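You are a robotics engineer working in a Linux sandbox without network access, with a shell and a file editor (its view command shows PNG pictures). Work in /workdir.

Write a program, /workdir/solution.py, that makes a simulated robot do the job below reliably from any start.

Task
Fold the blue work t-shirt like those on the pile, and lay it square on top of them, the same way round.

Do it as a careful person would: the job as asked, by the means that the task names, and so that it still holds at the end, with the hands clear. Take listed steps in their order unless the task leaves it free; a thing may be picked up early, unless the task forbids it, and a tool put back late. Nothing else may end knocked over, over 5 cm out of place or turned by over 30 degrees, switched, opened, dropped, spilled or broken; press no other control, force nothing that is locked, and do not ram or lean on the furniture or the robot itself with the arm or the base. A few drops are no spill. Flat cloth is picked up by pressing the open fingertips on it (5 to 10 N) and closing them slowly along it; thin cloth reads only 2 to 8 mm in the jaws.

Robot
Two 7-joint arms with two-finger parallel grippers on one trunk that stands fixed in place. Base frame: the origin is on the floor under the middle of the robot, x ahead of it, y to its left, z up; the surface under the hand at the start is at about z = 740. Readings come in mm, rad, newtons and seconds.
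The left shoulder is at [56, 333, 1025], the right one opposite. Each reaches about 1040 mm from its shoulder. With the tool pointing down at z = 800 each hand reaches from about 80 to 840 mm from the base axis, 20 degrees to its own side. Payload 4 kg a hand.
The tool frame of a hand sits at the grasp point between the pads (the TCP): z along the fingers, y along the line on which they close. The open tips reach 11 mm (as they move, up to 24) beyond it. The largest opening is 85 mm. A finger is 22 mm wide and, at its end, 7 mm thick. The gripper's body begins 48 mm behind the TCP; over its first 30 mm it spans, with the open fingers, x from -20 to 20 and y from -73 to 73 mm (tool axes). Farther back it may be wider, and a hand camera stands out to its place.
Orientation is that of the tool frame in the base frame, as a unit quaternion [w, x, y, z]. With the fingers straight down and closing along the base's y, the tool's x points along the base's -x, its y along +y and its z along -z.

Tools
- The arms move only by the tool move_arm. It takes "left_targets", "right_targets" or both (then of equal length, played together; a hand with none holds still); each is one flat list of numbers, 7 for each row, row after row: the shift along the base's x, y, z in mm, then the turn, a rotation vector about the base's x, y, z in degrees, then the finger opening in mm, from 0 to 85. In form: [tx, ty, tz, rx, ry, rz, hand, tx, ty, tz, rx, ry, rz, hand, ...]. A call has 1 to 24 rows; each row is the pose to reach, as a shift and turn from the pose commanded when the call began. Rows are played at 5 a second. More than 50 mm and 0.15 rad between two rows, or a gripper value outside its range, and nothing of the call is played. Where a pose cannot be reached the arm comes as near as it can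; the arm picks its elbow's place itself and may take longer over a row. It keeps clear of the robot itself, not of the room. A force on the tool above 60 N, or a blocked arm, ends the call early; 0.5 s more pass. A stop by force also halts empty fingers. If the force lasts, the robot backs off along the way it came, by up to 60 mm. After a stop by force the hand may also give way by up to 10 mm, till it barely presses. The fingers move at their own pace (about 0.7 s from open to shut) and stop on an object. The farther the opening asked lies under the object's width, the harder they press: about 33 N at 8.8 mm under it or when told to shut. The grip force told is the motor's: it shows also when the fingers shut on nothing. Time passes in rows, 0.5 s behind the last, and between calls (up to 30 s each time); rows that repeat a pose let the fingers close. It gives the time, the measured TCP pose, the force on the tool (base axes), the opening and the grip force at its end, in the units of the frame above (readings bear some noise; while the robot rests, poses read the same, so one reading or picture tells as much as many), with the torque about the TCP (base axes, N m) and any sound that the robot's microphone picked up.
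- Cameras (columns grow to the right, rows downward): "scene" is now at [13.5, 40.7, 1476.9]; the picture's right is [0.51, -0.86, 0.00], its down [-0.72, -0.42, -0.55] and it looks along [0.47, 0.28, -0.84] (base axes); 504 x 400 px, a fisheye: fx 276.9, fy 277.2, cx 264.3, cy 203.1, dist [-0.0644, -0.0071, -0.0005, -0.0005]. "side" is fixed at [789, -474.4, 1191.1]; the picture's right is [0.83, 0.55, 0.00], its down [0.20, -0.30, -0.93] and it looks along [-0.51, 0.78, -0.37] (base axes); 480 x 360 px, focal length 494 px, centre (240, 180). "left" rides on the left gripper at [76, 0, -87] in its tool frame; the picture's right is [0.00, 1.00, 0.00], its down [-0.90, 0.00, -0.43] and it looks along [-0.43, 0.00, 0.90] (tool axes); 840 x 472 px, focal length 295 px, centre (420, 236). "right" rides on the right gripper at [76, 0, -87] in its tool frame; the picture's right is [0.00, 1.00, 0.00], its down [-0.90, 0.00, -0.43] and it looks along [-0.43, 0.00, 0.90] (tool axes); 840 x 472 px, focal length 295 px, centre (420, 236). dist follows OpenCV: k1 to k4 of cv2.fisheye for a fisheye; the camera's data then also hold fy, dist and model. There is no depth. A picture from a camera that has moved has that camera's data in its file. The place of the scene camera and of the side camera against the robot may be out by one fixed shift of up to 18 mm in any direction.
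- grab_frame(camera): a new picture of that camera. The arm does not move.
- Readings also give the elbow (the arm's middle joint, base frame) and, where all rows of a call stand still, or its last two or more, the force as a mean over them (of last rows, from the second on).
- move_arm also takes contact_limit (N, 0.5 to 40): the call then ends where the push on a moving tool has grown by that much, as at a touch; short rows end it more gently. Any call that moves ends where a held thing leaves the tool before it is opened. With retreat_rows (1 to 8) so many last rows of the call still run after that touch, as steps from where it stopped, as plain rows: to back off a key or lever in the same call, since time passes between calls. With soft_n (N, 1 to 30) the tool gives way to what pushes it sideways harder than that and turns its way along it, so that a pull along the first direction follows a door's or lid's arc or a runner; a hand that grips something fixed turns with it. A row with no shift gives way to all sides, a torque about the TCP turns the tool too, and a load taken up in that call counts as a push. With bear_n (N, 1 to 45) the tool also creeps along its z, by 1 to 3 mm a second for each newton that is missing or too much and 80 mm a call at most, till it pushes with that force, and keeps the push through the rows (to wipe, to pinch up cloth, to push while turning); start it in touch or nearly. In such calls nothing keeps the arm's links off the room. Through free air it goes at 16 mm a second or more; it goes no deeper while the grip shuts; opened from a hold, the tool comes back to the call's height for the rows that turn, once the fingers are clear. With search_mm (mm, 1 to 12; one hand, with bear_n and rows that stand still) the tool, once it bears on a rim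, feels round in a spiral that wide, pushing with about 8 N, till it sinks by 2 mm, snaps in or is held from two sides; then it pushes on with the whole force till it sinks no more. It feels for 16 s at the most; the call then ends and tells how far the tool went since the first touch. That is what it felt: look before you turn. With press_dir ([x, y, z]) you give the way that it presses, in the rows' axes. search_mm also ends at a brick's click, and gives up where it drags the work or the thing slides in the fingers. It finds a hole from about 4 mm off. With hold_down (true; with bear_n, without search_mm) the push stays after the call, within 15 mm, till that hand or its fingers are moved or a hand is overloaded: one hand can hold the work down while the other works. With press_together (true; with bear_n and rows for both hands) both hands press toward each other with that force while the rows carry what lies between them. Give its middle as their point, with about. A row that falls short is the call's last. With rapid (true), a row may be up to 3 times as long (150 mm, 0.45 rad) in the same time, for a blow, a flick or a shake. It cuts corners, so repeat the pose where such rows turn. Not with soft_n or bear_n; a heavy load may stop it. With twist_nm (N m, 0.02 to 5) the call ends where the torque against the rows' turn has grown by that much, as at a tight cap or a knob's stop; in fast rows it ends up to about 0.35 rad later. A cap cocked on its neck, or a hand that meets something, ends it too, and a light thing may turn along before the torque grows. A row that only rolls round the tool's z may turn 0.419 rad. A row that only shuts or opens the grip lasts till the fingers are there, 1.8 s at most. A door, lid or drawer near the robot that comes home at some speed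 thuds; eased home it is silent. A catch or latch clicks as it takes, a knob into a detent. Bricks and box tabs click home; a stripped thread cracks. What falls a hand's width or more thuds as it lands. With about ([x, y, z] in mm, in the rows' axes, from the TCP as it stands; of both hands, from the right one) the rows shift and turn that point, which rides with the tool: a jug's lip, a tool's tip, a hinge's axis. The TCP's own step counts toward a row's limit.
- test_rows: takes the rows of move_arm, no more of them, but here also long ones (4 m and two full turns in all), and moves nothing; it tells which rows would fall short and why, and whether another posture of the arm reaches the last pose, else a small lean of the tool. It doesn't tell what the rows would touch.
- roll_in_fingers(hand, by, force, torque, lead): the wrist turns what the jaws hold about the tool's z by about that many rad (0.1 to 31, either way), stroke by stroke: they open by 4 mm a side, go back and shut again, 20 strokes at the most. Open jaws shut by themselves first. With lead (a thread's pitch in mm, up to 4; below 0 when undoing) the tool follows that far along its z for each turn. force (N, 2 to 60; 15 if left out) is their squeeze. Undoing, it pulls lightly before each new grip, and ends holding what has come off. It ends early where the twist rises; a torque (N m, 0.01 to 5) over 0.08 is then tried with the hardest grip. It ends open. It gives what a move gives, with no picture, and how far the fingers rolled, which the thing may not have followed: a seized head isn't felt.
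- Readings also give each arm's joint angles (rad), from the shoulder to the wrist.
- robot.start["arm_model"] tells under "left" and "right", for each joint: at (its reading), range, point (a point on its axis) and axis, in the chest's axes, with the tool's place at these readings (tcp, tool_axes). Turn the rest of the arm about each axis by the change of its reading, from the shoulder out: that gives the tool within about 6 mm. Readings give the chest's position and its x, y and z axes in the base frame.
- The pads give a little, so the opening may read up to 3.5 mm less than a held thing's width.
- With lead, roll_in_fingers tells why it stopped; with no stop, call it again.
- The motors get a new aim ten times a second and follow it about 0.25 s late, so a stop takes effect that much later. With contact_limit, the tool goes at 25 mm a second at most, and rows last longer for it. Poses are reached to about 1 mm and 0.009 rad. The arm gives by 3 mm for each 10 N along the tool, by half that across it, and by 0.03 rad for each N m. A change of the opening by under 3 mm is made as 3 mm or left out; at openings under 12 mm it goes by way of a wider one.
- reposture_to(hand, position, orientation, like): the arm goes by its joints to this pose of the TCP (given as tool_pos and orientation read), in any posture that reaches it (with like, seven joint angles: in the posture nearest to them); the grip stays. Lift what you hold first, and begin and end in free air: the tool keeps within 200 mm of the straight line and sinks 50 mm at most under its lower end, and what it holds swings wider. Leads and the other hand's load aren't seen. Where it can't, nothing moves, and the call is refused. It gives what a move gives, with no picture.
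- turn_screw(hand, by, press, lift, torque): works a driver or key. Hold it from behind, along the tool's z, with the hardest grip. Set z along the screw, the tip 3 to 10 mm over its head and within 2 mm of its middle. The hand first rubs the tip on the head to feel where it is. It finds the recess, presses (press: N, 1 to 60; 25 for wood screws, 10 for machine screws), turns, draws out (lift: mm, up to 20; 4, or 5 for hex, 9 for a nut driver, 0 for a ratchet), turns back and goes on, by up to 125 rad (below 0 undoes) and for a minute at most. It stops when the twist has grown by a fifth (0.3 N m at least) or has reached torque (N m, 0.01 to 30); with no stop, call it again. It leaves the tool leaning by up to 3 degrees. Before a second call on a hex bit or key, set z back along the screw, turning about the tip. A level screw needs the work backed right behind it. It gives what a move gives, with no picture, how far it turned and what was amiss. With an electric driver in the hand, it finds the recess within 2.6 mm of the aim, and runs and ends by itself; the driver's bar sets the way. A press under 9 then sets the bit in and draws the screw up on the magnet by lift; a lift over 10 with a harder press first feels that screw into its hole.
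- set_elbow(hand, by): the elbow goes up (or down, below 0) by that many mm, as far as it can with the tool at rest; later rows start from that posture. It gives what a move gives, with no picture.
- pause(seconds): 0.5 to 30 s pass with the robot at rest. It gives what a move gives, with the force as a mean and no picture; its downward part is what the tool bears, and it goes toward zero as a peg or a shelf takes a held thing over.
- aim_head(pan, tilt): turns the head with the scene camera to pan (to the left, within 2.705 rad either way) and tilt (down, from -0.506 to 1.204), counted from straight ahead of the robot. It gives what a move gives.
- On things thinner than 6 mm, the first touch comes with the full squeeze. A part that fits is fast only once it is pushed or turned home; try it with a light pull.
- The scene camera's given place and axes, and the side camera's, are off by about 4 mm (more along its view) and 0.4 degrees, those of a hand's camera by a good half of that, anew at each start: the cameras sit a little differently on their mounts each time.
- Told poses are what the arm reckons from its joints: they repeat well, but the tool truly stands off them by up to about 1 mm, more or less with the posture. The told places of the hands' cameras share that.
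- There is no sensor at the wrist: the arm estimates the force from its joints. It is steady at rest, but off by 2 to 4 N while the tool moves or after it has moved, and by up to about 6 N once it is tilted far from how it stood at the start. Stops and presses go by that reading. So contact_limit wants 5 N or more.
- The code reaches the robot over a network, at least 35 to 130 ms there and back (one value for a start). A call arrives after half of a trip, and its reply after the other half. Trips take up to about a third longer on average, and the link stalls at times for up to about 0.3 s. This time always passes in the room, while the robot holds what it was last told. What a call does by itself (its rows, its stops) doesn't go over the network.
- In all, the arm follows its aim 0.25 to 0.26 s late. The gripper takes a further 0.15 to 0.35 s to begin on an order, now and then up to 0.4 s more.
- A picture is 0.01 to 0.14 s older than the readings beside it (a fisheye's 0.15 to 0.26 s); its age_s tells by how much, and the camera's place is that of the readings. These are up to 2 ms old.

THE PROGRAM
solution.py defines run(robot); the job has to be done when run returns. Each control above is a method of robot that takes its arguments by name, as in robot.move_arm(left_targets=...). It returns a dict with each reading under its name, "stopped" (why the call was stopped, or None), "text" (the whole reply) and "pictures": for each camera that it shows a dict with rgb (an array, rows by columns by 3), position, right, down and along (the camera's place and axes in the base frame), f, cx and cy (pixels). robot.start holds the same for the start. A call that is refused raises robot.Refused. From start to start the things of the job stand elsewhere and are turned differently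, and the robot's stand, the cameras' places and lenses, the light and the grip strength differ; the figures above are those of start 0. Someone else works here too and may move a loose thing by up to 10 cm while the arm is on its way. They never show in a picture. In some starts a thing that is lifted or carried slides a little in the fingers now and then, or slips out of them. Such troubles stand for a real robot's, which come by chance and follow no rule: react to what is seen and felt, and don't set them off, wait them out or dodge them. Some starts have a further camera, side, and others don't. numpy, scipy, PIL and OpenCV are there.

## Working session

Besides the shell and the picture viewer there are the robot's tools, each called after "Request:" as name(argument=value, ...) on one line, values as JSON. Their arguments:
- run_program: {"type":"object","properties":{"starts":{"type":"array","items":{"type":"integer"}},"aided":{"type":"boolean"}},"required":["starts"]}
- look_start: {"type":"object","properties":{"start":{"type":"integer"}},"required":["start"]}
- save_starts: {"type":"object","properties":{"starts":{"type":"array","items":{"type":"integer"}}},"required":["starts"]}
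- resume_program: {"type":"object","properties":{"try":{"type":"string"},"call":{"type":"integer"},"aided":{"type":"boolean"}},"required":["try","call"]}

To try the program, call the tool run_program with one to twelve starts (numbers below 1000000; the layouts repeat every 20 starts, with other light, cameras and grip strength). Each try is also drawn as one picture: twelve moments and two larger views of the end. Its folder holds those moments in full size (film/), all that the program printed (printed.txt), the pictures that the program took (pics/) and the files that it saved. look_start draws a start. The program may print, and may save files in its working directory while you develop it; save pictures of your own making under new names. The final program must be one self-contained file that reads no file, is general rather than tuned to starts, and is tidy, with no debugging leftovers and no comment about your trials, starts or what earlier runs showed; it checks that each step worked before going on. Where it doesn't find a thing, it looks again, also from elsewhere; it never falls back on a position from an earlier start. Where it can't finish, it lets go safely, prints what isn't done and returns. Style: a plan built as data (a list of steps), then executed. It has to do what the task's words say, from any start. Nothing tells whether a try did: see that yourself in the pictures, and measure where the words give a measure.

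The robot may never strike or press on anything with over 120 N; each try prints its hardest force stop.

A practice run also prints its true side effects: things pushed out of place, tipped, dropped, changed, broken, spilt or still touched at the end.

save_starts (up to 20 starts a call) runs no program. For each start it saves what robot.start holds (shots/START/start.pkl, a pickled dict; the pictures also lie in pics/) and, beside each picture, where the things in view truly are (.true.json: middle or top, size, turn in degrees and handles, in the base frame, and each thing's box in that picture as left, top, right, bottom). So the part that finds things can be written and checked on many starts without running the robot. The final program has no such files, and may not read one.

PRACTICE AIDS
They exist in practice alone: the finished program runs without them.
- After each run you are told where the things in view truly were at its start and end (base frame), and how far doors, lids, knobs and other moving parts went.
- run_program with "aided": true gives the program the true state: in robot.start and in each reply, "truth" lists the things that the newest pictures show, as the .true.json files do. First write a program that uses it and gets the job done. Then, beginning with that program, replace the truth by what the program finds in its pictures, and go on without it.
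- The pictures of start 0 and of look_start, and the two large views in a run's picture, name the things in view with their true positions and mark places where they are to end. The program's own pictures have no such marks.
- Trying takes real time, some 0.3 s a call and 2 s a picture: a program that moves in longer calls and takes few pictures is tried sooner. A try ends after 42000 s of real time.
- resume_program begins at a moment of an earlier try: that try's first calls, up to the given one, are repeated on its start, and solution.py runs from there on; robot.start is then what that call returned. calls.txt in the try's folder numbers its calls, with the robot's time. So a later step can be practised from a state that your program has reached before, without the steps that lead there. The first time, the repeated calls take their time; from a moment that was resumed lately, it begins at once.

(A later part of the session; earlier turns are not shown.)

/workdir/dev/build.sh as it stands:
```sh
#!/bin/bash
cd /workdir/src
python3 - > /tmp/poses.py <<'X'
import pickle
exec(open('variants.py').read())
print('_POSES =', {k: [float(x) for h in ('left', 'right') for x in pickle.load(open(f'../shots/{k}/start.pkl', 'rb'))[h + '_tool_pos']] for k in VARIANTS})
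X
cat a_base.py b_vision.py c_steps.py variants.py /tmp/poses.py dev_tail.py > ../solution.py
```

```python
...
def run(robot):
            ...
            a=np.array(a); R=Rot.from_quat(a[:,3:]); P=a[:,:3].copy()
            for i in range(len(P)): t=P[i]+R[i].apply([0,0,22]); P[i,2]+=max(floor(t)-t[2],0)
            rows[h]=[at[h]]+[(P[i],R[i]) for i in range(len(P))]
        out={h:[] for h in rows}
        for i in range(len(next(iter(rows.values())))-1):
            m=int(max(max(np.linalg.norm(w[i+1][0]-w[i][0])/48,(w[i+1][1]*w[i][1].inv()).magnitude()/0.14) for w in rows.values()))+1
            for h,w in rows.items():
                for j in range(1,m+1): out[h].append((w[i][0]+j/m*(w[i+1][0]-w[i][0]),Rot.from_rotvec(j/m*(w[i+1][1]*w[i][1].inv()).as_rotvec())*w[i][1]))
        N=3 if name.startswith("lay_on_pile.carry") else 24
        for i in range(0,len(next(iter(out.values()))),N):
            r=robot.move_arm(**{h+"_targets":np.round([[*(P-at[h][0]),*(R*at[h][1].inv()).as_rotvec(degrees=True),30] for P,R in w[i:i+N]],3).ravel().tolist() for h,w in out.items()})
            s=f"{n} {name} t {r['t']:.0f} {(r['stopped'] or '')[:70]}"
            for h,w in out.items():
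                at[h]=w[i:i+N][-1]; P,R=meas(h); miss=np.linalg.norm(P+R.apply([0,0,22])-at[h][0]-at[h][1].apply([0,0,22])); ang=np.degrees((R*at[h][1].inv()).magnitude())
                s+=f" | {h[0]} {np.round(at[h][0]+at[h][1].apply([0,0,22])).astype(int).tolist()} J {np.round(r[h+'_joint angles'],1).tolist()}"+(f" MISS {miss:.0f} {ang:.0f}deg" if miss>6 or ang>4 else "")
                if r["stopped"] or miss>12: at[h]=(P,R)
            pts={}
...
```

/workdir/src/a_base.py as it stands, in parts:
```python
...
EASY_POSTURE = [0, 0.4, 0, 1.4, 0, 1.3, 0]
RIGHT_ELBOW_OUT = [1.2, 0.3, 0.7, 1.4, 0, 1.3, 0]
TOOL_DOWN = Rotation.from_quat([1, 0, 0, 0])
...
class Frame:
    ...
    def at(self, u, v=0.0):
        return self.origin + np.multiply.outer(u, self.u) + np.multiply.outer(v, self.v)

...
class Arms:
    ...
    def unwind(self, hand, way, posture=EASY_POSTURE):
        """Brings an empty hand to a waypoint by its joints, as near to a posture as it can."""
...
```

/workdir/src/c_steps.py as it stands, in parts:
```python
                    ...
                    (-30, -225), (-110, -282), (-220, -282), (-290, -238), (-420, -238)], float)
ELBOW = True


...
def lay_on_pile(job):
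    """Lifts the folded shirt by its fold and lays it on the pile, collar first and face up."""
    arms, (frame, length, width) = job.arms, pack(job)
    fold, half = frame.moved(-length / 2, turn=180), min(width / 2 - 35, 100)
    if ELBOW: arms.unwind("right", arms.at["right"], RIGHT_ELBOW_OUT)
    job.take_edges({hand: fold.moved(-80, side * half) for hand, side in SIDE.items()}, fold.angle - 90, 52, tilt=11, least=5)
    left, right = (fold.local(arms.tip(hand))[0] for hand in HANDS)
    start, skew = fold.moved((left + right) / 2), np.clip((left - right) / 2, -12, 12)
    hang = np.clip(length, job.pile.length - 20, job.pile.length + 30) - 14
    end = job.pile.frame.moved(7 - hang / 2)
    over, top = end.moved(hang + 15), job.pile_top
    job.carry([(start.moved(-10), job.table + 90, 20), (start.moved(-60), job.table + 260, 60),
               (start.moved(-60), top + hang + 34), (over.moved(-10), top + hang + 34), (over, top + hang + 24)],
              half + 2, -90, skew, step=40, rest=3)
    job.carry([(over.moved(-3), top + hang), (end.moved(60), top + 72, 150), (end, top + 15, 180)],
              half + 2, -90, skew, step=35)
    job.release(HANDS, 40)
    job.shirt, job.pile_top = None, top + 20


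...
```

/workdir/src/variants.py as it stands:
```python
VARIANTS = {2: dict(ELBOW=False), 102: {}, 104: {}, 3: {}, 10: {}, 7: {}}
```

```bash
cd /workdir && cat src/dev_tail.py; cat dev/dry.py; tail -30 runs/029_start3/calls.txt | cut -c1-250
```

```text
# ======================= development only =======================
import time as _time, traceback as _tb
_LOG = open("log.txt", "w")
def print(*a):
    _LOG.write(" ".join(str(np.round(x, 1).tolist() if isinstance(x, (np.ndarray, float, np.floating)) else x) for x in a) + "\n"); _LOG.flush()
class _Spy:
    def __init__(s, robot):
        s._r, s.start, s.Refused, s._n, s._t = robot, robot.start, robot.Refused, 0, _time.time()
    def __getattr__(s, name):
        def call(**kw):
            import sys
            f, names = sys._getframe(1), []
            while f and len(names) < 2:
                if f.f_code.co_name not in ("_play", "move", "<genexpr>", "call", "picture", "set_fingers", "<dictcomp>", "press", "shut_slowly", "_call", "take"): names.append(f.f_code.co_name)
                f = f.f_back
            if names[-1] == "lay_on_pile" and not getattr(_Spy, "aimed", 0):
                _Spy.aimed = 1; s._r.aim_head(pan=-0.65, tilt=0.6); s._n += 1
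            r = getattr(s._r, name)(**kw); s._n += 1
            if name == "grab_frame":
                for t in r.get("truth", []) or []:
                    if "work" in t["name"] and r["pictures"][kw["camera"]]["along"][0] > 0 and r["pictures"][kw["camera"]]["position"][2] > 1300:
                        print("     truth", {k: np.round(v).astype(int).tolist() for k, v in t.items() if k in ("centre", "size", "own_corners", "neck", "top_z", "yaw")}, t.get("lies_open"), "pic", s._n)
                return r
            out = f"{s._n} [{names[1] if len(names) > 1 else ''}.{names[0]}] real {_time.time() - s._t:.0f} t {r['t']:.1f} " + ("TOUCH" if "changed by" in (r["stopped"] or "") else (r["stopped"] or "")[:80])
            for h in HANDS:
                if h + "_targets" in kw or kw.get("hand") == h:
                    w, x, y, z = r[h + "_orientation"]; R = Rotation.from_quat([x, y, z, w])
                    out += f" | {h[0]} {np.round(np.array(r[h + '_tool_pos']) + R.apply([0, 0, TIP])).astype(int).tolist()} lean {np.degrees(np.arccos(min(1, -R.apply([0, 0, 1])[2]))):.0f} F {r[h + '_wrist_force']} w {r[h + '_grip_width']} g {r[h + '_finger_force']}"
                    j = r[h + "_joint angles"]
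                    if max(abs(j[0]), abs(j[2]), abs(j[4]), abs(j[6]) - 0.8) > 2 or j[1] < -0.5: out += f" J {np.round(j, 1).tolist()}"
            extra = [l for l in r["text"].split("\n") if "short" in l or "sound" in l or "microphone" in l or "could not" in l]
            print(out, *(extra or ()))
            if names[0] == "carry" and kw["left_targets"][-7:] == kw["left_targets"][-14:-7]: s._r.grab_frame(camera="scene"); s._n += 1
            return r
        return call
_run = run
def run(robot):
    p = list(robot.start["left_tool_pos"]) + list(robot.start["right_tool_pos"])
    k = min(_POSES, key=lambda k: sum(abs(a - b) for a, b in zip(_POSES[k], p)), default=None)
    globals().update(VARIANTS.get(k, {}))
    print("variant", k, VARIANTS.get(k))
    try:
        _run(_Spy(robot))
    except Exception:
        print(_tb.format_exc())
import sys,pickle,runpy,numpy as np,json,glob,os,cv2
from scipy.spatial.transform import Rotation as Rot
OFF = {0:(0,0),1:(0,-400),2:(-50,-150),3:(0,-100),4:(-100,-100),5:(-100,-100),6:(-50,-450),7:(-50,-350),8:(0,0),9:(-100,-100),10:(0,-300),11:(0,0),12:(0,-100),13:(0,0),14:(-100,-100),15:(50,-550),16:(-100,-100),17:(0,0),18:(-100,-400),19:(-100,-450)}
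def rect(x0,x1,y0,y1): return np.array([[x0,y0],[x0,y1],[x1,y1],[x1,y0]],float)
def sym(h): h=np.array(h,float); return np.vstack([h,h[::-1]*[1,-1]])
def place(p,o,a): c,s=np.cos(np.radians(a)),np.sin(np.radians(a)); return p@np.array([[c,s],[-s,c]])+o
TOP=[(-24,0),(-20,50),(0,80),(-18,95)]
class Fake:
    class Refused(Exception): pass
    def __init__(s,k):
        s.start=pickle.load(open(f'/workdir/shots/{k}/start.pkl','rb')); s.st=dict(s.start); s.st['stopped']=None; s.off=np.array(OFF[k%20],float)
        s.pile=np.array([481,-352.])+s.off; s.ptop=779; s.said=set()
        s.shirt=np.array([[445,-45],[470,-10],[450,50],[520,110],[490,150],[530,195],[570,160],[700,130],[715,0],[530,-80]],float)+s.off
        s.o,s.a,s.len=None,0,650
    def R(s,h): q=s.st[h+'_orientation']; return Rot.from_quat(list(q[1:])+[q[0]])
    def tip(s,h): return np.array(s.st[h+'_tool_pos'])+s.R(h).apply([0,0,22])
    def step(s):
        f=sys._getframe(); names=[]
        while f: names.append(f.f_code.co_name); f=f.f_back
        return names[names.index('run')-1], names
    def say(s,*a):
        if a[:3] not in s.said: s.said.add(a[:3]); print('   ',*a)
    def move_arm(s,**kw):
        step,names=s.step(); s.st['stopped']=None; tr={}; before={h:s.tip(h) for h in('left','right')}
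        for h in('left','right'):
            q0=s.R(h); p0=np.array(s.st[h+'_tool_pos'])
            if h+'_targets' not in kw: tr[h]=(p0[None],Rot.concatenate([q0])); continue
            r=np.array(kw[h+'_targets']).reshape(-1,7);assert len(r)<=24 and np.isfinite(r).all()
            a=np.vstack([np.zeros(7),r])
            assert np.linalg.norm(np.diff(a[:,:3],axis=0),axis=1).max()<=50,'step'
            R=Rot.from_rotvec(a[:,3:6],degrees=True);assert (R[1:]*R[:-1].inv()).magnitude().max()<=0.15,'turn'
            tr[h]=(p0+a[:,:3],R*q0)
            n=np.linalg.norm(p0+a[:,:3]-(R*q0).apply([0,0,310.])-[60,330 if h=='left' else -330,1025],axis=1)
            if n.max()>722 or n.min()<262: s.say('reach',step,h,round(n.min()),round(n.max()),np.round(p0+r[-1,:3]))
            s.st[h+'_tool_pos']=list(p0+r[-1,:3]);rows=len(r)
            q=(R[-1]*q0).as_quat();s.st[h+'_orientation']=[q[3],*q[:3]]
            s.st[h+'_grip_width']=max(r[-1,6],3);s.st[h+'_finger_force']=30
            if 'press' in names:
                lean=np.degrees(np.arccos(min(1,-s.R(h).apply([0,0,1])[2])))
                if lean>24: s.say('lean',step,h,round(lean))
            if 'contact_limit' in kw:
                t=s.tip(h); z=s.ptop if (np.abs(t[:2]-s.pile)<[180,138]).all() else (729 if r[-1,6]>80 else 741)
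                if t[2]<z:
                    s.st[h+'_tool_pos'][2]+=z-t[2]; s.st['stopped']='changed by'
                    lean=np.degrees(np.arccos(min(1,-s.R(h).apply([0,0,1])[2])))
                    if lean>24: s.say('lean',step,h,round(lean))
        pts=np.array([[0,0,0],[0,0,-80],[0,0,-160],[0,0,-240],[0,0,-310],[76,0,-87.]])
        P={h:np.stack([tr[h][0]+tr[h][1].apply(p) for p in pts],1) for h in tr}
        d=np.linalg.norm(P['left'][:,:,None]-P['right'][:,None],axis=-1).min()
        if d<135: s.say('close',step,'',round(d))
        for h in P:
            q=P[h]-[*s.off,0]
            if ((q[...,0]>795-35+0.3*(q[...,2]-740))&(q[...,1]>312-50)&(q[...,2]<1040)).any(): s.say('stand',step,h)
        s.st['t']+=rows*0.2+0.6
        mid=(s.tip('left')+s.tip('right'))[:2]/2
        if step=='open_by_sleeves' and 'release' in names: s.shirt=place(sym([(0,0),(0,290),(-60,290),(-80,235),(-340,220),(-340,0)]),s.off+[700,122],3)
        if step=='lay_face_down' and 'carry' in names and s.tip('left')[2]>1400: s.a=np.degrees(np.arctan2(*(s.tip('left')-s.tip('right'))[1::-1]))-90; s.o=mid
        if step=='lay_face_down' and 'carry' in names and s.tip('left')[2]<800:
            s.len=min(np.linalg.norm(s.o-mid)+24,s.o[0]-300-s.off[0]); s.half=TOP+[(-80,230),(-150,285),(-280,260),(-285,235),(-999,225),(-999,0)]; s.say('landing','','',np.round(s.o-s.off),round(s.a),round(s.len))
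        if step=='fold_sleeves' and 'release' in names: s.half=TOP+[(-40,138),(-250,142),(-600,225),(-999,225),(-999,0)]
        if step=='slide_up' and 'slide' in names and s.o[0]<980+s.off[0]: s.o=place(np.array([[985+s.off[0]-s.o[0],0]]),s.o,s.a)[0]; s.len=670
        if step=='fold_lower_sides' and 'release' in names: s.half=TOP+[(-40,138),(-250,142),(-400,175),(-600,120),(-999,120),(-999,0)]
        if step=='draw_in_seams' and 'release' in names: s.half=TOP+[(-40,138),(-250,142),(-999,130),(-999,0)]
        if step=='fold_in_half' and 'release' in names and s.len>400: s.half=TOP+[(-40,138),(-999,140),(-999,0)]; s.len=370; s.o=place(np.array([[100.,0]]),mid,s.a)[0]
        if step.startswith('turn_') and 'slide' in names and 'bear_n' in kw and 'press' not in names: s.a=-90 if s.a>-45 else -180; s.o=place(np.array([[195.,0]]),mid,s.a)[0]
        if step=='lay_on_pile' and 'carry' in names and np.abs(mid-s.pile)[1]<50: s.o=None; s.shirt=None; s.ptop=799
        for h in tr:
            if h+'_targets' in kw and 'take_edges' in names and kw[h+'_targets'][-1]==0: s.st[h+'_grip_width']=8
        if 'push_pile' in names and 'contact_limit' not in kw and s.tip('right')[2]<745 and before['right'][2]<745:
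            y=s.tip('right')[1]; s.pile[1]=max(s.pile[1],y+149) if before['right'][1]<s.pile[1] else min(s.pile[1],y-149); s.say('pile',step,'',np.round(s.pile-s.off))
        if s.o is not None and hasattr(s,'half'): s.shirt=place(np.maximum(sym(s.half),[-s.len,-999]),s.o,s.a)
        return dict(s.st)
    def reposture_to(s,hand,position,orientation,like=None):
        s.st[hand+'_tool_pos']=position;s.st[hand+'_orientation']=orientation;s.st[hand+'_joint angles']=like;return dict(s.st)
    def aim_head(s,**kw): return dict(s.st)
    def grab_frame(s,camera):
        if camera=='scene': return {'truth':[{'name':'work','own_corners':[[680+s.off[0],s.off[1]+40,742]]*4}],'pictures':{'scene':dict(along=[0,0,0])}}
        R=s.R(camera); c=dict(position=np.array(s.st[camera+'_tool_pos'])+R.apply([76,0,-87]),right=R.apply([0,1,0]),down=R.apply([-.903,0,-.43]),along=R.apply([-.43,0,.903]),f=295,cx=420,cy=236)
        u,v=np.meshgrid((np.arange(840)-420)/295,(np.arange(472)-236)/295); d=c['along']+u[...,None]*c['right']+v[...,None]*c['down']
        im=np.full((472,840,3),130,np.uint8); o=s.off
        pile=place(sym(TOP+[(-40,138),(-360,138),(-360,0)]),s.pile+[180,0],0)
        for poly,z,col in ((rect(300,990,-510,730)+o,740,(205,175,125)),(rect(795,990,312,730)+o,740,(220,220,220)),(rect(330,680,457,720)+o,740,(120,120,130)),(s.shirt,744,(50,80,150)),(pile,s.ptop-10,(50,80,150)),(rect(-25,15,-85,85)+s.pile,s.ptop,(230,230,230))):
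            if poly is None: continue
            m=cv2.fillPoly(np.zeros((2400,1200),np.uint8),[np.int32(poly+[0,1400])],1)
            t=(z-c['position'][2])/np.minimum(d[...,2],-1e-3); P=c['position'][:2]+t[...,None]*d[...,:2]+[0,1400]
            im[cv2.remap(m,np.float32(P[...,0]),np.float32(P[...,1]),cv2.INTER_NEAREST)>0]=col
        return {'pictures':{camera:dict(c,rgb=im)}}
    def __getattr__(s,n): raise AttributeError(n)
os.makedirs('/tmp/dry',exist_ok=True);os.chdir('/tmp/dry')
for k in sys.argv[1:]:
    print('layout',k); f=Fake(int(k));runpy.run_path('/workdir/solution.py')['run'](f);print('   t',round(f.st['t']),flush=True); os.system('grep -A22 Traceback log.txt; grep -E "trouble|done" log.txt')
70 206.6 s move_arm
71 208.4 s move_arm
72 212.6 s move_arm
73 213.5 s move_arm
74 218.2 s move_arm
75 219.4 s move_arm
76 223.3 s move_arm
77 225.2 s move_arm
78 228.9 s reposture_to
79 233.4 s move_arm
80 234.7 s move_arm
81 236.1 s move_arm
82 238.0 s move_arm
83 239.1 s move_arm
84 240.4 s move_arm
85 242.3 s move_arm
86 243.6 s move_arm
87 244.8 s move_arm
88 246.7 s move_arm
89 247.9 s move_arm
90 249.2 s move_arm
91 251.1 s move_arm
92 252.2 s move_arm
93 254.1 s move_arm
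94 255.4 s move_arm
95 256.3 s move_arm
96 257.7 s move_arm
97 263.7 s move_arm
98 269.4 s reposture_to
99 270.7 s move_arm
```

```bash
cd /workdir && python3 - <<'X'
import re
p='src/a_base.py'; s=open(p).read()
s=s.replace("RIGHT_ELBOW_OUT = [1.2, 0.3, 0.7, 1.4, 0, 1.3, 0]","RIGHT_ELBOW_OUT = [-1.0, 0.5, -1.0, 1.3, 0.3, 1.6, 0]")
open(p,'w').write(s)
p='src/c_steps.py'; s=open(p).read()
s=s.replace("ELBOW = True\n","")
s=s.replace('''    if ELBOW: arms.unwind("right", arms.at["right"], RIGHT_ELBOW_OUT)
''','''    with suppress(Trouble):     # leaves room for the left arm to reach across
        arms.unwind("right", arms.at["right"], RIGHT_ELBOW_OUT)
''')
open(p,'w').write(s)
open('src/variants.py','w').write("VARIANTS = {102: {}, 104: {}, 3: {}, 0: {}, 7: {}, 115: {}}\n")
X
bash dev/build.sh && time python3 dev/ghost.py 102 104 3 0 7 115 | grep -v landing
```

```text
done
done
done
done
done
done
    close fold_in_half  122
    close lay_on_pile  124
    close draw_in_seams  133
    close fold_in_half  123
    close lay_on_pile  124
    close fold_in_half  131
    close lay_on_pile  124
    close fold_in_half  133
    close lay_on_pile  124
    close check_pile  128
    pile bring_pile_near  [ 481. -234.]
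    close lay_on_pile  132
    pile put_pile_back  [ 481. -343.]
    lean open_by_sleeves left 33
    lean draw_in_seams left 32
    lean turn_round left 31
    pile bring_pile_near  [481. -68.]
    lean lay_on_pile left 49
    pile put_pile_back  [ 481. -276.]
real	0m53.831s
user	0m53.626s
sys	0m2.633s
```

Request:
run_program(starts=[102,104,3,0,7,115], aided=true)

```text
start 102: the program ran to its end; ended at 263 s after 97 calls; force stops 0; side effects: none; picture: runs/030_start102/film.png
truly, at the start (base frame, mm): blue work t-shirt middle [539.0, -83.0, 777.0], its own corners (two of the hem, then the upper outer ends) [[453.0, -147.0, 742.0], [525.0, -53.0, 742.0], [421.0, 4.0, 741.0], [506.0, -150.0, 741.0]], the middle of its top edge [617.0, 43.0, 742.0], 14% lying open; brush pot middle [586.0, 345.0, 765.0], turned -90.0 degrees; folded blue t-shirt middle [431.0, -502.0, 769.0], turned -89.0 degrees; folded blue t-shirt middle [448.0, -497.0, 749.0], turned -91.0 degrees; pot brush middle [684.0, 355.0, 802.0], turned -90.0 degrees; red towel middle [432.0, 447.0, 767.0], its own corners [[403.0, 468.0, 745.0], [359.0, 345.0, 745.0], [509.0, 403.0, 768.0], [527.0, 565.0, 741.0]], 25% lying open
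truly, at the end (base frame, mm): blue work t-shirt middle [539.0, -83.0, 777.0], its own corners (two of the hem, then the upper outer ends) [[453.0, -147.0, 742.0], [525.0, -53.0, 742.0], [421.0, 4.0, 741.0], [506.0, -150.0, 741.0]], the middle of its top edge [617.0, 43.0, 742.0], 14% lying open; red towel middle [432.0, 447.0, 767.0], its own corners [[403.0, 468.0, 745.0], [359.0, 345.0, 745.0], [509.0, 403.0, 768.0], [527.0, 565.0, 741.0]], 25% lying open; pot funnel middle [570.0, 523.0, 762.0], turned -90.0 degrees; steel tray middle [397.0, 437.0, 752.0], turned -90.0 degrees; pot strainer middle [570.0, 441.0, 760.0], turned -90.0 degrees

start 104: the program ran to its end; ended at 262 s after 97 calls; force stops 0; side effects: none; picture: runs/030_start104/film.png
truly, at the start (base frame, mm): blue work t-shirt middle [431.0, -21.0, 777.0], its own corners (two of the hem, then the upper outer ends) [[344.0, -82.0, 742.0], [418.0, 11.0, 742.0], [317.0, 70.0, 741.0], [397.0, -86.0, 741.0]], the middle of its top edge [513.0, 103.0, 742.0], 14% lying open; pot brush middle [634.0, 405.0, 802.0], turned -90.0 degrees; brush pot middle [536.0, 395.0, 765.0], turned -90.0 degrees; folded blue t-shirt middle [381.0, -452.0, 769.0], turned -89.0 degrees; folded blue t-shirt middle [398.0, -447.0, 749.0], turned -91.0 degrees
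truly, at the end (base frame, mm): blue work t-shirt middle [431.0, -21.0, 777.0], its own corners (two of the hem, then the upper outer ends) [[344.0, -82.0, 742.0], [418.0, 11.0, 742.0], [317.0, 70.0, 741.0], [397.0, -86.0, 741.0]], the middle of its top edge [513.0, 103.0, 742.0], 14% lying open; red towel middle [383.0, 497.0, 767.0], its own corners [[353.0, 518.0, 745.0], [309.0, 395.0, 745.0], [459.0, 453.0, 768.0], [477.0, 614.0, 741.0]], 25% lying open; pot funnel middle [520.0, 573.0, 762.0], turned -90.0 degrees; steel tray middle [347.0, 487.0, 752.0], turned -90.0 degrees; pot strainer middle [520.0, 491.0, 760.0], turned -90.0 degrees; pot brush middle [634.0, 405.0, 802.0], turned -90.0 degrees; dust lid middle [608.0, 487.0, 750.0], turned -90.0 degrees; brush pot middle [536.0, 395.0, 765.0], turned -90.0 degrees

start 3: the program ran to its end; ended at 261 s after 98 calls; force stops 0; side effects: none; picture: runs/030_start3/film.png
truly, at the start (base frame, mm): blue work t-shirt middle [559.0, -32.0, 777.0], its own corners (two of the hem, then the upper outer ends) [[462.0, -76.0, 742.0], [552.0, 1.0, 742.0], [463.0, 78.0, 741.0], [512.0, -91.0, 741.0]], the middle of its top edge [663.0, 74.0, 742.0], 14% lying open; brush pot middle [636.0, 395.0, 765.0], turned -90.0 degrees; pot brush middle [734.0, 405.0, 802.0], turned -90.0 degrees; red towel middle [483.0, 497.0, 767.0], its own corners [[453.0, 518.0, 745.0], [409.0, 395.0, 745.0], [559.0, 453.0, 768.0], [577.0, 614.0, 741.0]], 25% lying open; folded blue t-shirt middle [481.0, -452.0, 769.0], turned -89.0 degrees; steel tray middle [447.0, 487.0, 752.0], turned -90.0 degrees; pot strainer middle [620.0, 491.0, 760.0], turned -90.0 degrees; folded blue t-shirt middle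 [498.0, -447.0, 749.0], turned -91.0 degrees; brush block middle [734.0, 405.0, 753.0], turned -90.0 degrees; dust lid middle [708.0, 487.0, 750.0], turned -90.0 degrees
truly, at the end (base frame, mm): blue work t-shirt middle [559.0, -32.0, 777.0], its own corners (two of the hem, then the upper outer ends) [[462.0, -76.0, 742.0], [552.0, 1.0, 742.0], [463.0, 78.0, 741.0], [512.0, -91.0, 741.0]], the middle of its top edge [663.0, 74.0, 742.0], 14% lying open; red towel middle [483.0, 497.0, 767.0], its own corners [[453.0, 518.0, 745.0], [409.0, 395.0, 745.0], [559.0, 453.0, 768.0], [577.0, 614.0, 741.0]], 25% lying open; steel tray middle [447.0, 487.0, 752.0], turned -90.0 degrees; pot funnel middle [620.0, 573.0, 762.0], turned -90.0 degrees; pot strainer middle [620.0, 491.0, 760.0], turned -90.0 degrees

start 0: the program ran to its end; ended at 258 s after 97 calls; force stops 0; side effects: none; picture: runs/030_start0/film.png
truly, at the start (base frame, mm): blue work t-shirt middle [571.0, 43.0, 777.0], its own corners (two of the hem, then the upper outer ends) [[466.0, 22.0, 742.0], [571.0, 77.0, 742.0], [502.0, 172.0, 741.0], [513.0, -3.0, 741.0]], the middle of its top edge [696.0, 124.0, 742.0], 14% lying open; folded blue t-shirt middle [481.0, -352.0, 769.0], turned -89.0 degrees; folded blue t-shirt middle [498.0, -347.0, 749.0], turned -91.0 degrees; red towel middle [482.0, 597.0, 767.0], its own corners [[453.0, 618.0, 745.0], [409.0, 495.0, 745.0], [559.0, 553.0, 768.0], [577.0, 715.0, 741.0]], 25% lying open; brush pot middle [636.0, 495.0, 765.0], turned -90.0 degrees; steel tray middle [447.0, 587.0, 752.0], turned -90.0 degrees
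truly, at the end (base frame, mm): blue work t-shirt middle [571.0, 43.0, 777.0], its own corners (two of the hem, then the upper outer ends) [[466.0, 22.0, 742.0], [571.0, 77.0, 742.0], [502.0, 172.0, 741.0], [513.0, -3.0, 741.0]], the middle of its top edge [696.0, 124.0, 742.0], 14% lying open; red towel middle [482.0, 597.0, 767.0], its own corners [[453.0, 618.0, 745.0], [409.0, 495.0, 745.0], [559.0, 553.0, 768.0], [577.0, 715.0, 741.0]], 25% lying open; steel tray middle [447.0, 587.0, 752.0], turned -90.0 degrees; pot funnel middle [620.0, 673.0, 762.0], turned -90.0 degrees; pot strainer middle [620.0, 591.0, 760.0], turned -90.0 degrees

start 7: the program ran to its end; ended at 352 s after 123 calls; force stops 0; side effects: none; picture: runs/030_start7/film.png
truly, at the start (base frame, mm): blue work t-shirt middle [539.0, -268.0, 777.0], its own corners (two of the hem, then the upper outer ends) [[459.0, -338.0, 742.0], [523.0, -239.0, 742.0], [416.0, -190.0, 741.0], [512.0, -337.0, 741.0]], the middle of its top edge [608.0, -137.0, 742.0], 14% lying open; folded blue t-shirt middle [431.0, -702.0, 769.0], turned -89.0 degrees; folded blue t-shirt middle [448.0, -697.0, 749.0], turned -91.0 degrees; brush pot middle [586.0, 145.0, 765.0], turned -90.0 degrees; pot brush middle [684.0, 155.0, 802.0], turned -90.0 degrees
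truly, at the end (base frame, mm): blue work t-shirt middle [539.0, -268.0, 777.0], its own corners (two of the hem, then the upper outer ends) [[459.0, -338.0, 742.0], [523.0, -239.0, 742.0], [416.0, -190.0, 741.0], [512.0, -337.0, 741.0]], the middle of its top edge [608.0, -137.0, 742.0], 14% lying open

start 115: the program ran to its end; ended at 358 s after 128 calls; force stops 0; side effects: none; picture: runs/030_start115/film.png
truly, at the start (base frame, mm): blue work t-shirt middle [612.0, -512.0, 777.0], its own corners (two of the hem, then the upper outer ends) [[508.0, -539.0, 742.0], [610.0, -478.0, 742.0], [536.0, -387.0, 741.0], [556.0, -561.0, 741.0]], the middle of its top edge [732.0, -425.0, 742.0], 14% lying open; red towel middle [533.0, 47.0, 767.0], its own corners [[503.0, 68.0, 745.0], [459.0, -55.0, 745.0], [609.0, 3.0, 768.0], [627.0, 165.0, 741.0]], 25% lying open; steel tray middle [497.0, 37.0, 752.0], turned -90.0 degrees; brush pot middle [686.0, -55.0, 765.0], turned -90.0 degrees; pot strainer middle [670.0, 41.0, 760.0], turned -90.0 degrees; pot funnel middle [670.0, 123.0, 762.0], turned -90.0 degrees; pot brush middle [784.0, -45.0, 802.0], turned -90.0 degrees; dust lid middle [758.0, 37.0, 750.0], turned -90.0 degrees; brush block middle [784.0, -45.0, 753.0], turned -90.0 degrees
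truly, at the end (base frame, mm): blue work t-shirt middle [612.0, -512.0, 777.0], its own corners (two of the hem, then the upper outer ends) [[508.0, -539.0, 742.0], [610.0, -478.0, 742.0], [536.0, -387.0, 741.0], [556.0, -561.0, 741.0]], the middle of its top edge [732.0, -425.0, 742.0], 14% lying open
```

```bash
cd /workdir && for k in 102 104 3 0 7 115; do echo "== $k"; grep -E "lay_on_pile|MISS|short|REFUSED|unwind" runs/030_start$k/log.txt | sed -E 's/lay_on_pile.//' | cut -c1-260 | awk 'NR<=2 || NR>=10'; done
```

```text
== 102
77 set_down t 230  | l [603, 0, 875] J [0.2, 1.1, -0.9, 0.9, 0.8, 1.5, 0.6] | r [603, -200, 875] J [0.0, 0.7, -0.4, 1.3, 0.3, 1.1, -2.0] GAP 201 hands 200 relbow [345, -326, 1335] 
78 set_down t 231  | l [603, 0, 875] J [0.3, 1.2, -0.9, 0.5, 0.7, 1.8, 0.8] | r [603, -200, 875] J [0.1, 0.9, -0.4, 1.0, 0.2, 1.5, -1.9] GAP 201 hands 200 relbow [388, -318, 1288] 
79 carry t 244  | l [632, -400, 1162] J [0.7, 1.0, -0.8, 0.6, 1.0, 0.7, 0.3] | r [632, -604, 1162] J [-0.6, 0.6, -0.4, 0.6, 0.3, 1.6, -1.2] GAP 325 hands 281 relbow [261, -465, 1369] 
80 carry t 245  | l [632, -400, 1162] J [0.7, 1.0, -0.8, 0.6, 1.0, 0.7, 0.3] | r [632, -604, 1162] J [-0.6, 0.6, -0.4, 0.6, 0.3, 1.6, -1.2] GAP 325 hands 280 relbow [260, -465, 1370] 
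81 carry t 247  | l [576, -400, 1088] J [0.7, 1.0, -0.9, 0.6, 0.9, 0.9, 0.3] | r [576, -604, 1088] J [-0.6, 0.7, -0.3, 0.6, 0.2, 1.8, -1.2] GAP 310 hands 285 relbow [284, -488, 1344] 
81 carry t 248  | l [498, -400, 1017] J [0.8, 1.0, -0.9, 0.6, 0.9, 1.0, 0.2] | r [498, -604, 1017] J [-0.8, 0.5, -0.3, 1.2, 0.2, 1.4, -1.1] GAP 307 hands 271 relbow [211, -480, 1388] 
81 carry t 250  | l [421, -400, 946] J [0.9, 1.1, -0.9, 0.6, 0.9, 1.1, 0.2] | r [421, -604, 946] J [-0.9, 0.4, -0.4, 1.6, 0.2, 1.1, -1.1] GAP 276 hands 255 relbow [166, -473, 1406] 
81 carry t 251  | l [344, -400, 875] J [1.0, 1.2, -0.9, 0.6, 0.9, 1.2, 0.1] | r [344, -604, 875] J [-1.0, 0.4, -0.3, 1.9, 0.2, 0.9, -1.0] GAP 228 hands 241 relbow [143, -476, 1411] 
81 carry t 252  | l [278, -400, 813] J [1.0, 1.3, -0.9, 0.6, 0.8, 1.2, 0.1] | r [278, -604, 813] J [-1.1, 0.5, -0.3, 2.1, 0.2, 0.6, -0.9] GAP 222 hands 234 relbow [133, -499, 1403] 
81 carry t 254  | l [258, -400, 800] J [1.0, 1.3, -0.9, 0.6, 0.7, 1.2, 0.1] | r [258, -604, 800] J [-1.2, 0.5, -0.3, 2.2, 0.3, 0.5, -0.9] GAP 223 hands 234 relbow [129, -506, 1401] 
82 release t 255  | l [258, -400, 914] J [1.0, 1.1, -1.0, 0.6, 0.7, 1.3, 0.0] | r [258, -604, 914] J [-1.2, 0.2, -0.4, 2.0, 0.1, 0.9, -0.7] GAP 210 hands 242 relbow [85, -422, 1435] 
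== 104
77 set_down t 231  | l [551, 50, 875] J [0.1, 0.9, -0.8, 1.3, 0.7, 1.3, 0.6] | r [551, -150, 875] J [0.3, 0.6, -0.1, 1.4, 0.1, 1.1, -2.0] GAP 199 hands 199 relbow [304, -267, 1361] 
78 set_down t 232  | l [551, 50, 875] J [0.2, 1.0, -0.9, 1.0, 0.6, 1.5, 0.7] | r [551, -150, 875] J [0.2, 0.8, -0.1, 1.2, 0.0, 1.3, -1.9] GAP 201 hands 201 relbow [348, -265, 1325] 
79 carry t 244  | l [580, -350, 1158] J [0.7, 0.9, -0.8, 0.6, 0.8, 1.0, 0.4] | r [580, -554, 1158] J [-0.4, 0.6, 0.0, 0.7, -0.0, 1.8, -1.2] GAP 297 hands 279 relbow [266, -426, 1379] 
80 carry t 246  | l [580, -350, 1158] J [0.7, 0.9, -0.8, 0.6, 0.8, 1.0, 0.4] | r [580, -554, 1158] J [-0.4, 0.6, 0.0, 0.7, -0.0, 1.8, -1.2] GAP 295 hands 277 relbow [266, -425, 1379] 
81 carry t 248  | l [526, -350, 1086] J [0.8, 0.9, -0.8, 0.6, 0.8, 1.1, 0.4] | r [526, -554, 1086] J [-0.4, 0.5, 0.0, 1.0, -0.0, 1.6, -1.1] GAP 289 hands 271 relbow [241, -423, 1393] 
81 carry t 249  | l [449, -350, 1016] J [0.9, 1.0, -0.8, 0.6, 0.7, 1.3, 0.3] | r [449, -554, 1016] J [-0.5, 0.3, 0.0, 1.5, -0.0, 1.3, -1.0] GAP 267 hands 253 relbow [182, -405, 1420] 
81 carry t 250  | l [373, -350, 945] J [0.9, 1.0, -0.8, 0.6, 0.7, 1.4, 0.2] | r [373, -554, 945] J [-0.6, 0.3, -0.0, 1.8, -0.0, 1.1, -0.9] GAP 240 hands 236 relbow [146, -400, 1431] 
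81 carry t 251  | l [296, -350, 875] J [1.0, 1.1, -0.8, 0.6, 0.7, 1.4, 0.1] | r [296, -554, 875] J [-0.7, 0.3, 0.0, 2.1, -0.0, 0.8, -0.8] GAP 224 hands 223 relbow [135, -406, 1432] 
81 carry t 252  | l [231, -350, 813] J [1.0, 1.3, -0.9, 0.6, 0.6, 1.4, 0.1] | r [231, -554, 813] J [-0.9, 0.3, 0.1, 2.3, -0.0, 0.5, -0.6] GAP 217 hands 220 relbow [142, -439, 1423] 
81 carry t 253  | l [210, -350, 800] J [1.0, 1.3, -0.9, 0.6, 0.5, 1.4, 0.1] | r [210, -554, 800] J [-1.0, 0.4, 0.0, 2.3, -0.1, 0.5, -0.5] GAP 213 hands 224 relbow [144, -458, 1417] 
82 release t 255  | l [210, -350, 914] J [1.0, 1.1, -0.9, 0.6, 0.5, 1.4, 0.1] | r [210, -554, 914] J [-0.9, 0.1, 0.1, 2.2, -0.0, 0.9, -0.6] GAP 184 hands 229 relbow [72, -355, 1445] 
== 3
78 set_down t 229  | l [652, 50, 875] J [0.2, 1.1, -0.8, 0.8, 0.7, 1.5, 0.8] | r [652, -150, 875] J [0.3, 0.9, -0.1, 1.0, 0.1, 1.3, -1.9] GAP 200 hands 200 relbow [370, -255, 1299] 
79 set_down t 230  | l [652, 50, 875] J [0.3, 1.3, -0.8, 0.2, 0.7, 1.9, 1.1] | r [652, -150, 875] J [0.2, 1.1, -0.1, 0.6, 0.0, 1.7, -1.9] GAP 213 hands 205 relbow [418, -249, 1230] 
80 carry t 244  | l [681, -350, 1158] J [0.6, 1.0, -0.8, 0.6, 0.9, 0.7, 0.4] | r [681, -554, 1158] J [-0.4, 0.6, -0.1, 0.6, 0.0, 1.5, -1.2] GAP 326 hands 274 relbow [286, -423, 1368] 
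81 carry t 246  | l [681, -350, 1158] J [0.6, 1.0, -0.8, 0.6, 0.9, 0.7, 0.4] | r [681, -554, 1158] J [-0.4, 0.6, -0.1, 0.6, 0.0, 1.5, -1.2] GAP 325 hands 274 relbow [286, -423, 1367] 
82 carry t 247  | l [624, -350, 1085] J [0.7, 1.0, -0.8, 0.6, 0.9, 0.9, 0.4] | r [624, -554, 1085] J [-0.4, 0.7, -0.0, 0.6, 0.0, 1.7, -1.2] GAP 305 hands 276 relbow [311, -440, 1344] 
82 carry t 249  | l [548, -350, 1014] J [0.8, 1.0, -0.8, 0.6, 0.8, 1.1, 0.4] | r [548, -554, 1014] J [-0.5, 0.6, -0.1, 1.1, 0.0, 1.5, -1.2] GAP 304 hands 265 relbow [257, -439, 1380] 
82 carry t 250  | l [472, -350, 944] J [0.8, 1.1, -0.8, 0.6, 0.8, 1.2, 0.3] | r [472, -554, 944] J [-0.6, 0.4, -0.1, 1.5, 0.0, 1.2, -1.1] GAP 280 hands 248 relbow [213, -431, 1404] 
82 carry t 251  | l [396, -350, 874] J [0.9, 1.1, -0.8, 0.6, 0.8, 1.3, 0.2] | r [396, -554, 874] J [-0.6, 0.4, -0.1, 1.9, 0.0, 0.9, -1.0] GAP 252 hands 231 relbow [191, -434, 1411] 
82 carry t 252  | l [331, -350, 813] J [1.0, 1.2, -0.8, 0.6, 0.7, 1.3, 0.1] | r [331, -554, 813] J [-0.8, 0.4, -0.1, 2.1, 0.0, 0.6, -0.9] GAP 219 hands 218 relbow [187, -456, 1406] 
82 carry t 253  | l [311, -350, 800] J [1.0, 1.2, -0.8, 0.6, 0.7, 1.3, 0.1] | r [311, -554, 800] J [-0.8, 0.4, -0.1, 2.2, 0.0, 0.5, -0.9] GAP 223 hands 217 relbow [185, -463, 1404] 
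83 release t 254  | l [311, -350, 914] J [1.0, 1.1, -0.8, 0.6, 0.7, 1.4, 0.1] | r [311, -554, 914] J [-0.8, 0.2, -0.1, 2.0, 0.0, 0.9, -0.8] GAP 229 hands 227 relbow [117, -395, 1437] 
== 0
77 set_down t 228  | l [652, 150, 875] J [-0.0, 1.0, -0.8, 1.0, 0.7, 1.4, 0.9] | r [652, -50, 875] J [0.4, 1.0, -0.2, 0.8, 0.1, 1.4, -2.1] GAP 201 hands 200 relbow [386, -206, 1260] 
78 set_down t 229  | l [652, 150, 875] J [0.1, 1.1, -0.8, 0.6, 0.6, 1.7, 1.1] | r [652, -50, 875] J [0.4, 1.2, -0.2, 0.2, 0.1, 1.9, -2.0] GAP 213 hands 205 relbow [433, -191, 1162] 
79 carry t 241  | l [681, -250, 1158] J [0.5, 0.9, -0.8, 0.6, 0.8, 1.0, 0.6] | r [681, -454, 1158] J [-0.2, 0.6, -0.2, 0.6, 0.1, 1.6, -1.4] GAP 322 hands 263 relbow [294, -396, 1368] 
80 carry t 242  | l [681, -250, 1158] J [0.5, 0.9, -0.8, 0.6, 0.8, 1.0, 0.6] | r [681, -454, 1158] J [-0.3, 0.6, -0.2, 0.6, 0.1, 1.6, -1.4] GAP 323 hands 264 relbow [293, -395, 1369] 
81 carry t 244  | l [624, -250, 1085] J [0.6, 0.9, -0.8, 0.6, 0.7, 1.2, 0.5] | r [624, -454, 1085] J [-0.3, 0.7, -0.2, 0.7, 0.1, 1.8, -1.4] GAP 305 hands 261 relbow [319, -410, 1347] 
81 carry t 245  | l [548, -250, 1015] J [0.7, 0.9, -0.8, 0.6, 0.7, 1.3, 0.5] | r [548, -454, 1015] J [-0.4, 0.5, -0.2, 1.3, 0.1, 1.4, -1.4] GAP 288 hands 243 relbow [241, -406, 1397] 
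81 carry t 246  | l [472, -250, 945] J [0.8, 1.0, -0.8, 0.6, 0.7, 1.5, 0.4] | r [472, -454, 945] J [-0.4, 0.4, -0.2, 1.7, 0.1, 1.1, -1.3] GAP 245 hands 223 relbow [196, -399, 1417] 
81 carry t 247  | l [396, -250, 874] J [0.9, 1.1, -0.7, 0.7, 0.7, 1.5, 0.3] | r [396, -454, 874] J [-0.5, 0.3, -0.2, 2.0, 0.1, 0.8, -1.3] GAP 202 hands 205 relbow [176, -398, 1423] 
81 carry t 249  | l [331, -250, 813] J [0.9, 1.1, -0.8, 1.0, 0.7, 1.3, 0.1] | r [331, -454, 813] J [-0.6, 0.4, -0.2, 2.3, 0.1, 0.5, -1.3] GAP 204 hands 205 relbow [182, -414, 1419] 
81 carry t 249  | l [311, -250, 800] J [0.8, 1.1, -0.8, 1.0, 0.7, 1.3, 0.1] | r [311, -454, 800] J [-0.6, 0.4, -0.2, 2.3, 0.1, 0.4, -1.2] GAP 206 hands 204 relbow [187, -420, 1416] 
82 release t 252  | l [311, -250, 914] J [0.9, 1.0, -0.8, 0.8, 0.6, 1.5, 0.1] | r [311, -454, 914] J [-0.6, 0.1, -0.2, 2.2, 0.0, 0.9, -1.1] GAP 200 hands 205 relbow [87, -357, 1444] 
== 7
96 set_down t 296  | l [603, -130, 875] J [0.5, 1.1, -0.8, 0.6, 0.7, 1.5, 0.5] | r [603, -330, 875] J [-0.2, 0.7, -0.4, 1.4, 0.3, 1.1, -1.8] GAP 221 hands 207 relbow [329, -396, 1342] 
97 set_down t 298  | l [603, -130, 875] J [0.5, 1.3, -0.9, 0.2, 0.6, 1.7, 0.8] | r [603, -330, 875] J [-0.2, 0.9, -0.4, 1.1, 0.3, 1.4, -1.7] GAP 272 hands 228 relbow [374, -388, 1298] 
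98 carry t 311  | l [633, -482, 1162] J [0.8, 1.1, -0.5, 0.6, 1.1, 0.2, -0.0] | r [633, -686, 1162] J [-0.7, 0.6, -0.4, 0.6, 0.3, 1.5, -1.1] GAP 335 hands 289 relbow [250, -493, 1363] 
99 carry t 313  | l [633, -482, 1162] J [0.8, 1.1, -0.5, 0.6, 1.1, 0.2, -0.0] | r [633, -686, 1162] J [-0.7, 0.6, -0.4, 0.6, 0.3, 1.5, -1.1] GAP 335 hands 289 relbow [250, -493, 1363] 
100 carry t 314  | l [576, -482, 1088] J [0.8, 1.1, -0.7, 0.6, 1.0, 0.5, 0.1] | r [576, -686, 1088] J [-0.7, 0.7, -0.4, 0.6, 0.3, 1.7, -1.1] GAP 305 hands 295 relbow [266, -517, 1341] 
100 carry t 316  | l [498, -482, 1016] J [0.9, 1.1, -0.8, 0.6, 0.9, 0.8, 0.2] | r [498, -686, 1016] J [-0.9, 0.7, -0.4, 1.0, 0.2, 1.5, -1.0] GAP 287 hands 292 relbow [225, -532, 1355] 
100 carry t 318  | l [421, -482, 945] J [1.0, 1.1, -0.7, 0.6, 0.8, 0.9, 0.1] | r [421, -686, 945] J [-1.0, 0.6, -0.4, 1.4, 0.2, 1.2, -1.0] GAP 259 hands 277 relbow [173, -524, 1381] 
100 carry t 320  | l [345, -482, 875] J [1.1, 1.2, -0.8, 0.6, 0.8, 1.0, 0.1] | r [345, -686, 875] J [-1.2, 0.5, -0.4, 1.7, 0.2, 1.0, -0.9] GAP 216 hands 264 relbow [139, -531, 1386] 
100 carry t 322  | l [279, -482, 830] J [1.1, 1.3, -0.8, 0.6, 0.8, 1.0, 0.0] | r [279, -686, 813] J [-1.3, 0.6, -0.4, 1.9, 0.3, 0.7, -0.8] GAP 203 hands 259 relbow [122, -548, 1379] 
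100 carry t 323  | l [259, -482, 802] J [1.1, 1.3, -0.8, 0.6, 0.7, 0.9, 0.0] | r [259, -686, 800] J [-1.3, 0.6, -0.4, 1.9, 0.3, 0.7, -0.8] GAP 203 hands 258 relbow [112, -555, 1376] 
101 release t 326  | l [259, -482, 914] J [1.1, 1.2, -0.9, 0.6, 0.7, 1.0, 0.0] | r [259, -686, 914] J [-1.4, 0.4, -0.4, 1.8, 0.2, 1.0, -0.7] GAP 196 hands 266 relbow [85, -487, 1414] 
== 115
99 set_down t 296  | l [702, -162, 861] J [0.5, 1.1, -0.5, 0.6, 0.5, 1.1, 0.6] | r [702, -362, 875] J [-0.1, 0.9, -0.1, 0.9, 0.1, 1.3, -1.6] GAP 280 hands 231 relbow [396, -366, 1276] 
100 set_down t 298  | l [702, -162, 761] J [0.2, 1.5, -1.0, 0.5, 0.2, 1.1, 1.2] | r [702, -362, 875] J [-0.1, 1.2, -0.1, 0.3, 0.1, 1.8, -1.5] GAP 458 hands 330 relbow [451, -357, 1177] 
101 carry t 311  | l [712, -441, 1168] J [0.9, 1.1, 0.1, 0.6, 0.7, -0.0, -0.1] | r [712, -645, 1168] J [-0.5, 0.6, -0.1, 0.6, 0.1, 1.3, -1.1] GAP 350 hands 287 relbow [281, -453, 1361] 
102 carry t 312  | l [729, -467, 1158] J [1.0, 1.3, 0.7, 0.5, 0.0, -0.2, -0.0] | r [729, -671, 1158] J [-0.5, 0.7, -0.1, 0.6, 0.1, 1.2, -1.1] GAP 361 hands 291 relbow [287, -462, 1353] 
102 carry t 314  | l [729, -467, 1158] J [1.0, 1.3, 0.7, 0.5, 0.0, -0.2, -0.0] | r [729, -671, 1158] J [-0.5, 0.7, -0.1, 0.6, 0.1, 1.2, -1.1] GAP 361 hands 290 relbow [287, -462, 1353] 
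103 carry t 316  | l [696, -467, 1107] J [1.0, 1.1, 0.3, 0.6, 0.6, -0.1, -0.2] | r [696, -671, 1107] J [-0.5, 0.7, -0.1, 0.6, 0.1, 1.4, -1.1] GAP 354 hands 294 relbow [300, -474, 1339] 
103 carry t 318  | l [625, -467, 1041] J [0.8, 1.1, -0.5, 0.6, 0.8, 0.4, 0.2] | r [625, -671, 1041] J [-0.6, 0.8, -0.1, 0.6, 0.1, 1.6, -1.1] GAP 312 hands 295 relbow [309, -496, 1321] 
103 carry t 320  | l [547, -467, 969] J [0.9, 1.1, -0.6, 0.6, 0.7, 0.7, 0.3] | r [547, -671, 969] J [-0.7, 0.7, -0.1, 1.0, 0.1, 1.5, -1.0] GAP 289 hands 290 relbow [281, -507, 1336] 
103 carry t 322  | l [470, -467, 898] J [1.0, 1.2, -0.6, 0.6, 0.7, 0.8, 0.2] | r [470, -671, 898] J [-0.8, 0.6, -0.1, 1.4, 0.1, 1.1, -0.9] GAP 266 hands 275 relbow [239, -505, 1363] 
103 carry t 324  | l [399, -467, 873] J [1.0, 1.2, -0.6, 0.5, 0.6, 1.0, 0.2] | r [399, -671, 864] J [-0.9, 0.6, -0.1, 1.6, 0.1, 0.9, -0.8] GAP 232 hands 262 relbow [204, -507, 1379] 
103 carry t 325  | l [359, -467, 813] J [1.1, 1.2, -0.5, 0.6, 0.6, 0.9, 0.2] | r [359, -671, 807] J [-0.9, 0.6, -0.1, 1.8, 0.1, 0.7, -0.8] GAP 213 hands 257 relbow [202, -526, 1369] 
104 release t 327  | l [359, -467, 914] J [1.1, 1.1, -0.5, 0.6, 0.6, 1.0, 0.2] | r [359, -671, 914] J [-0.9, 0.5, -0.1, 1.6, 0.1, 1.0, -0.8] GAP 212 hands 265 relbow [164, -482, 1403] 
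```

```bash
cd /workdir && cat src/a_base.py src/b_vision.py src/c_steps.py > solution.py && mkdir -p old && for f in a_base b_vision c_steps; do cp src/$f.py old/${f}_031.py; done; cp solution.py old/solution_031.py; rm -f /tmp/dry/log.txt; python3 dev/dry.py 102 115 3 6 2>&1 | grep -v "^step" ; python3 -m pyflakes solution.py 2>&1 | head; grep -n "truth\|open(" solution.py
```

```text
layout 102
    landing   [955.   5.] -4 629
    close fold_in_half  122
    close lay_on_pile  124
done
   t 251
grep: log.txt: No such file or directory
grep: log.txt: No such file or directory
layout 115
    lean open_by_sleeves left 33
    landing   [786. 125.] 0 486
    lean draw_in_seams left 32
    lean turn_round left 31
    pile bring_pile_near  [481. -68.]
    lean lay_on_pile left 49
    pile put_pile_back  [ 481. -276.]
done
   t 337
grep: log.txt: No such file or directory
grep: log.txt: No such file or directory
layout 3
    landing   [956.   5.] -4 629
    close fold_in_half  131
    close lay_on_pile  124
done
   t 250
grep: log.txt: No such file or directory
grep: log.txt: No such file or directory
layout 6
    landing   [895.  30.] -2 595
    lean turn_round left 26
    pile bring_pile_near  [ 481. -134.]
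    close lay_on_pile  132
    pile put_pile_back  [ 481. -344.]
done
   t 324
grep: log.txt: No such file or directory
grep: log.txt: No such file or directory
python3.13: No module named pyflakes
```

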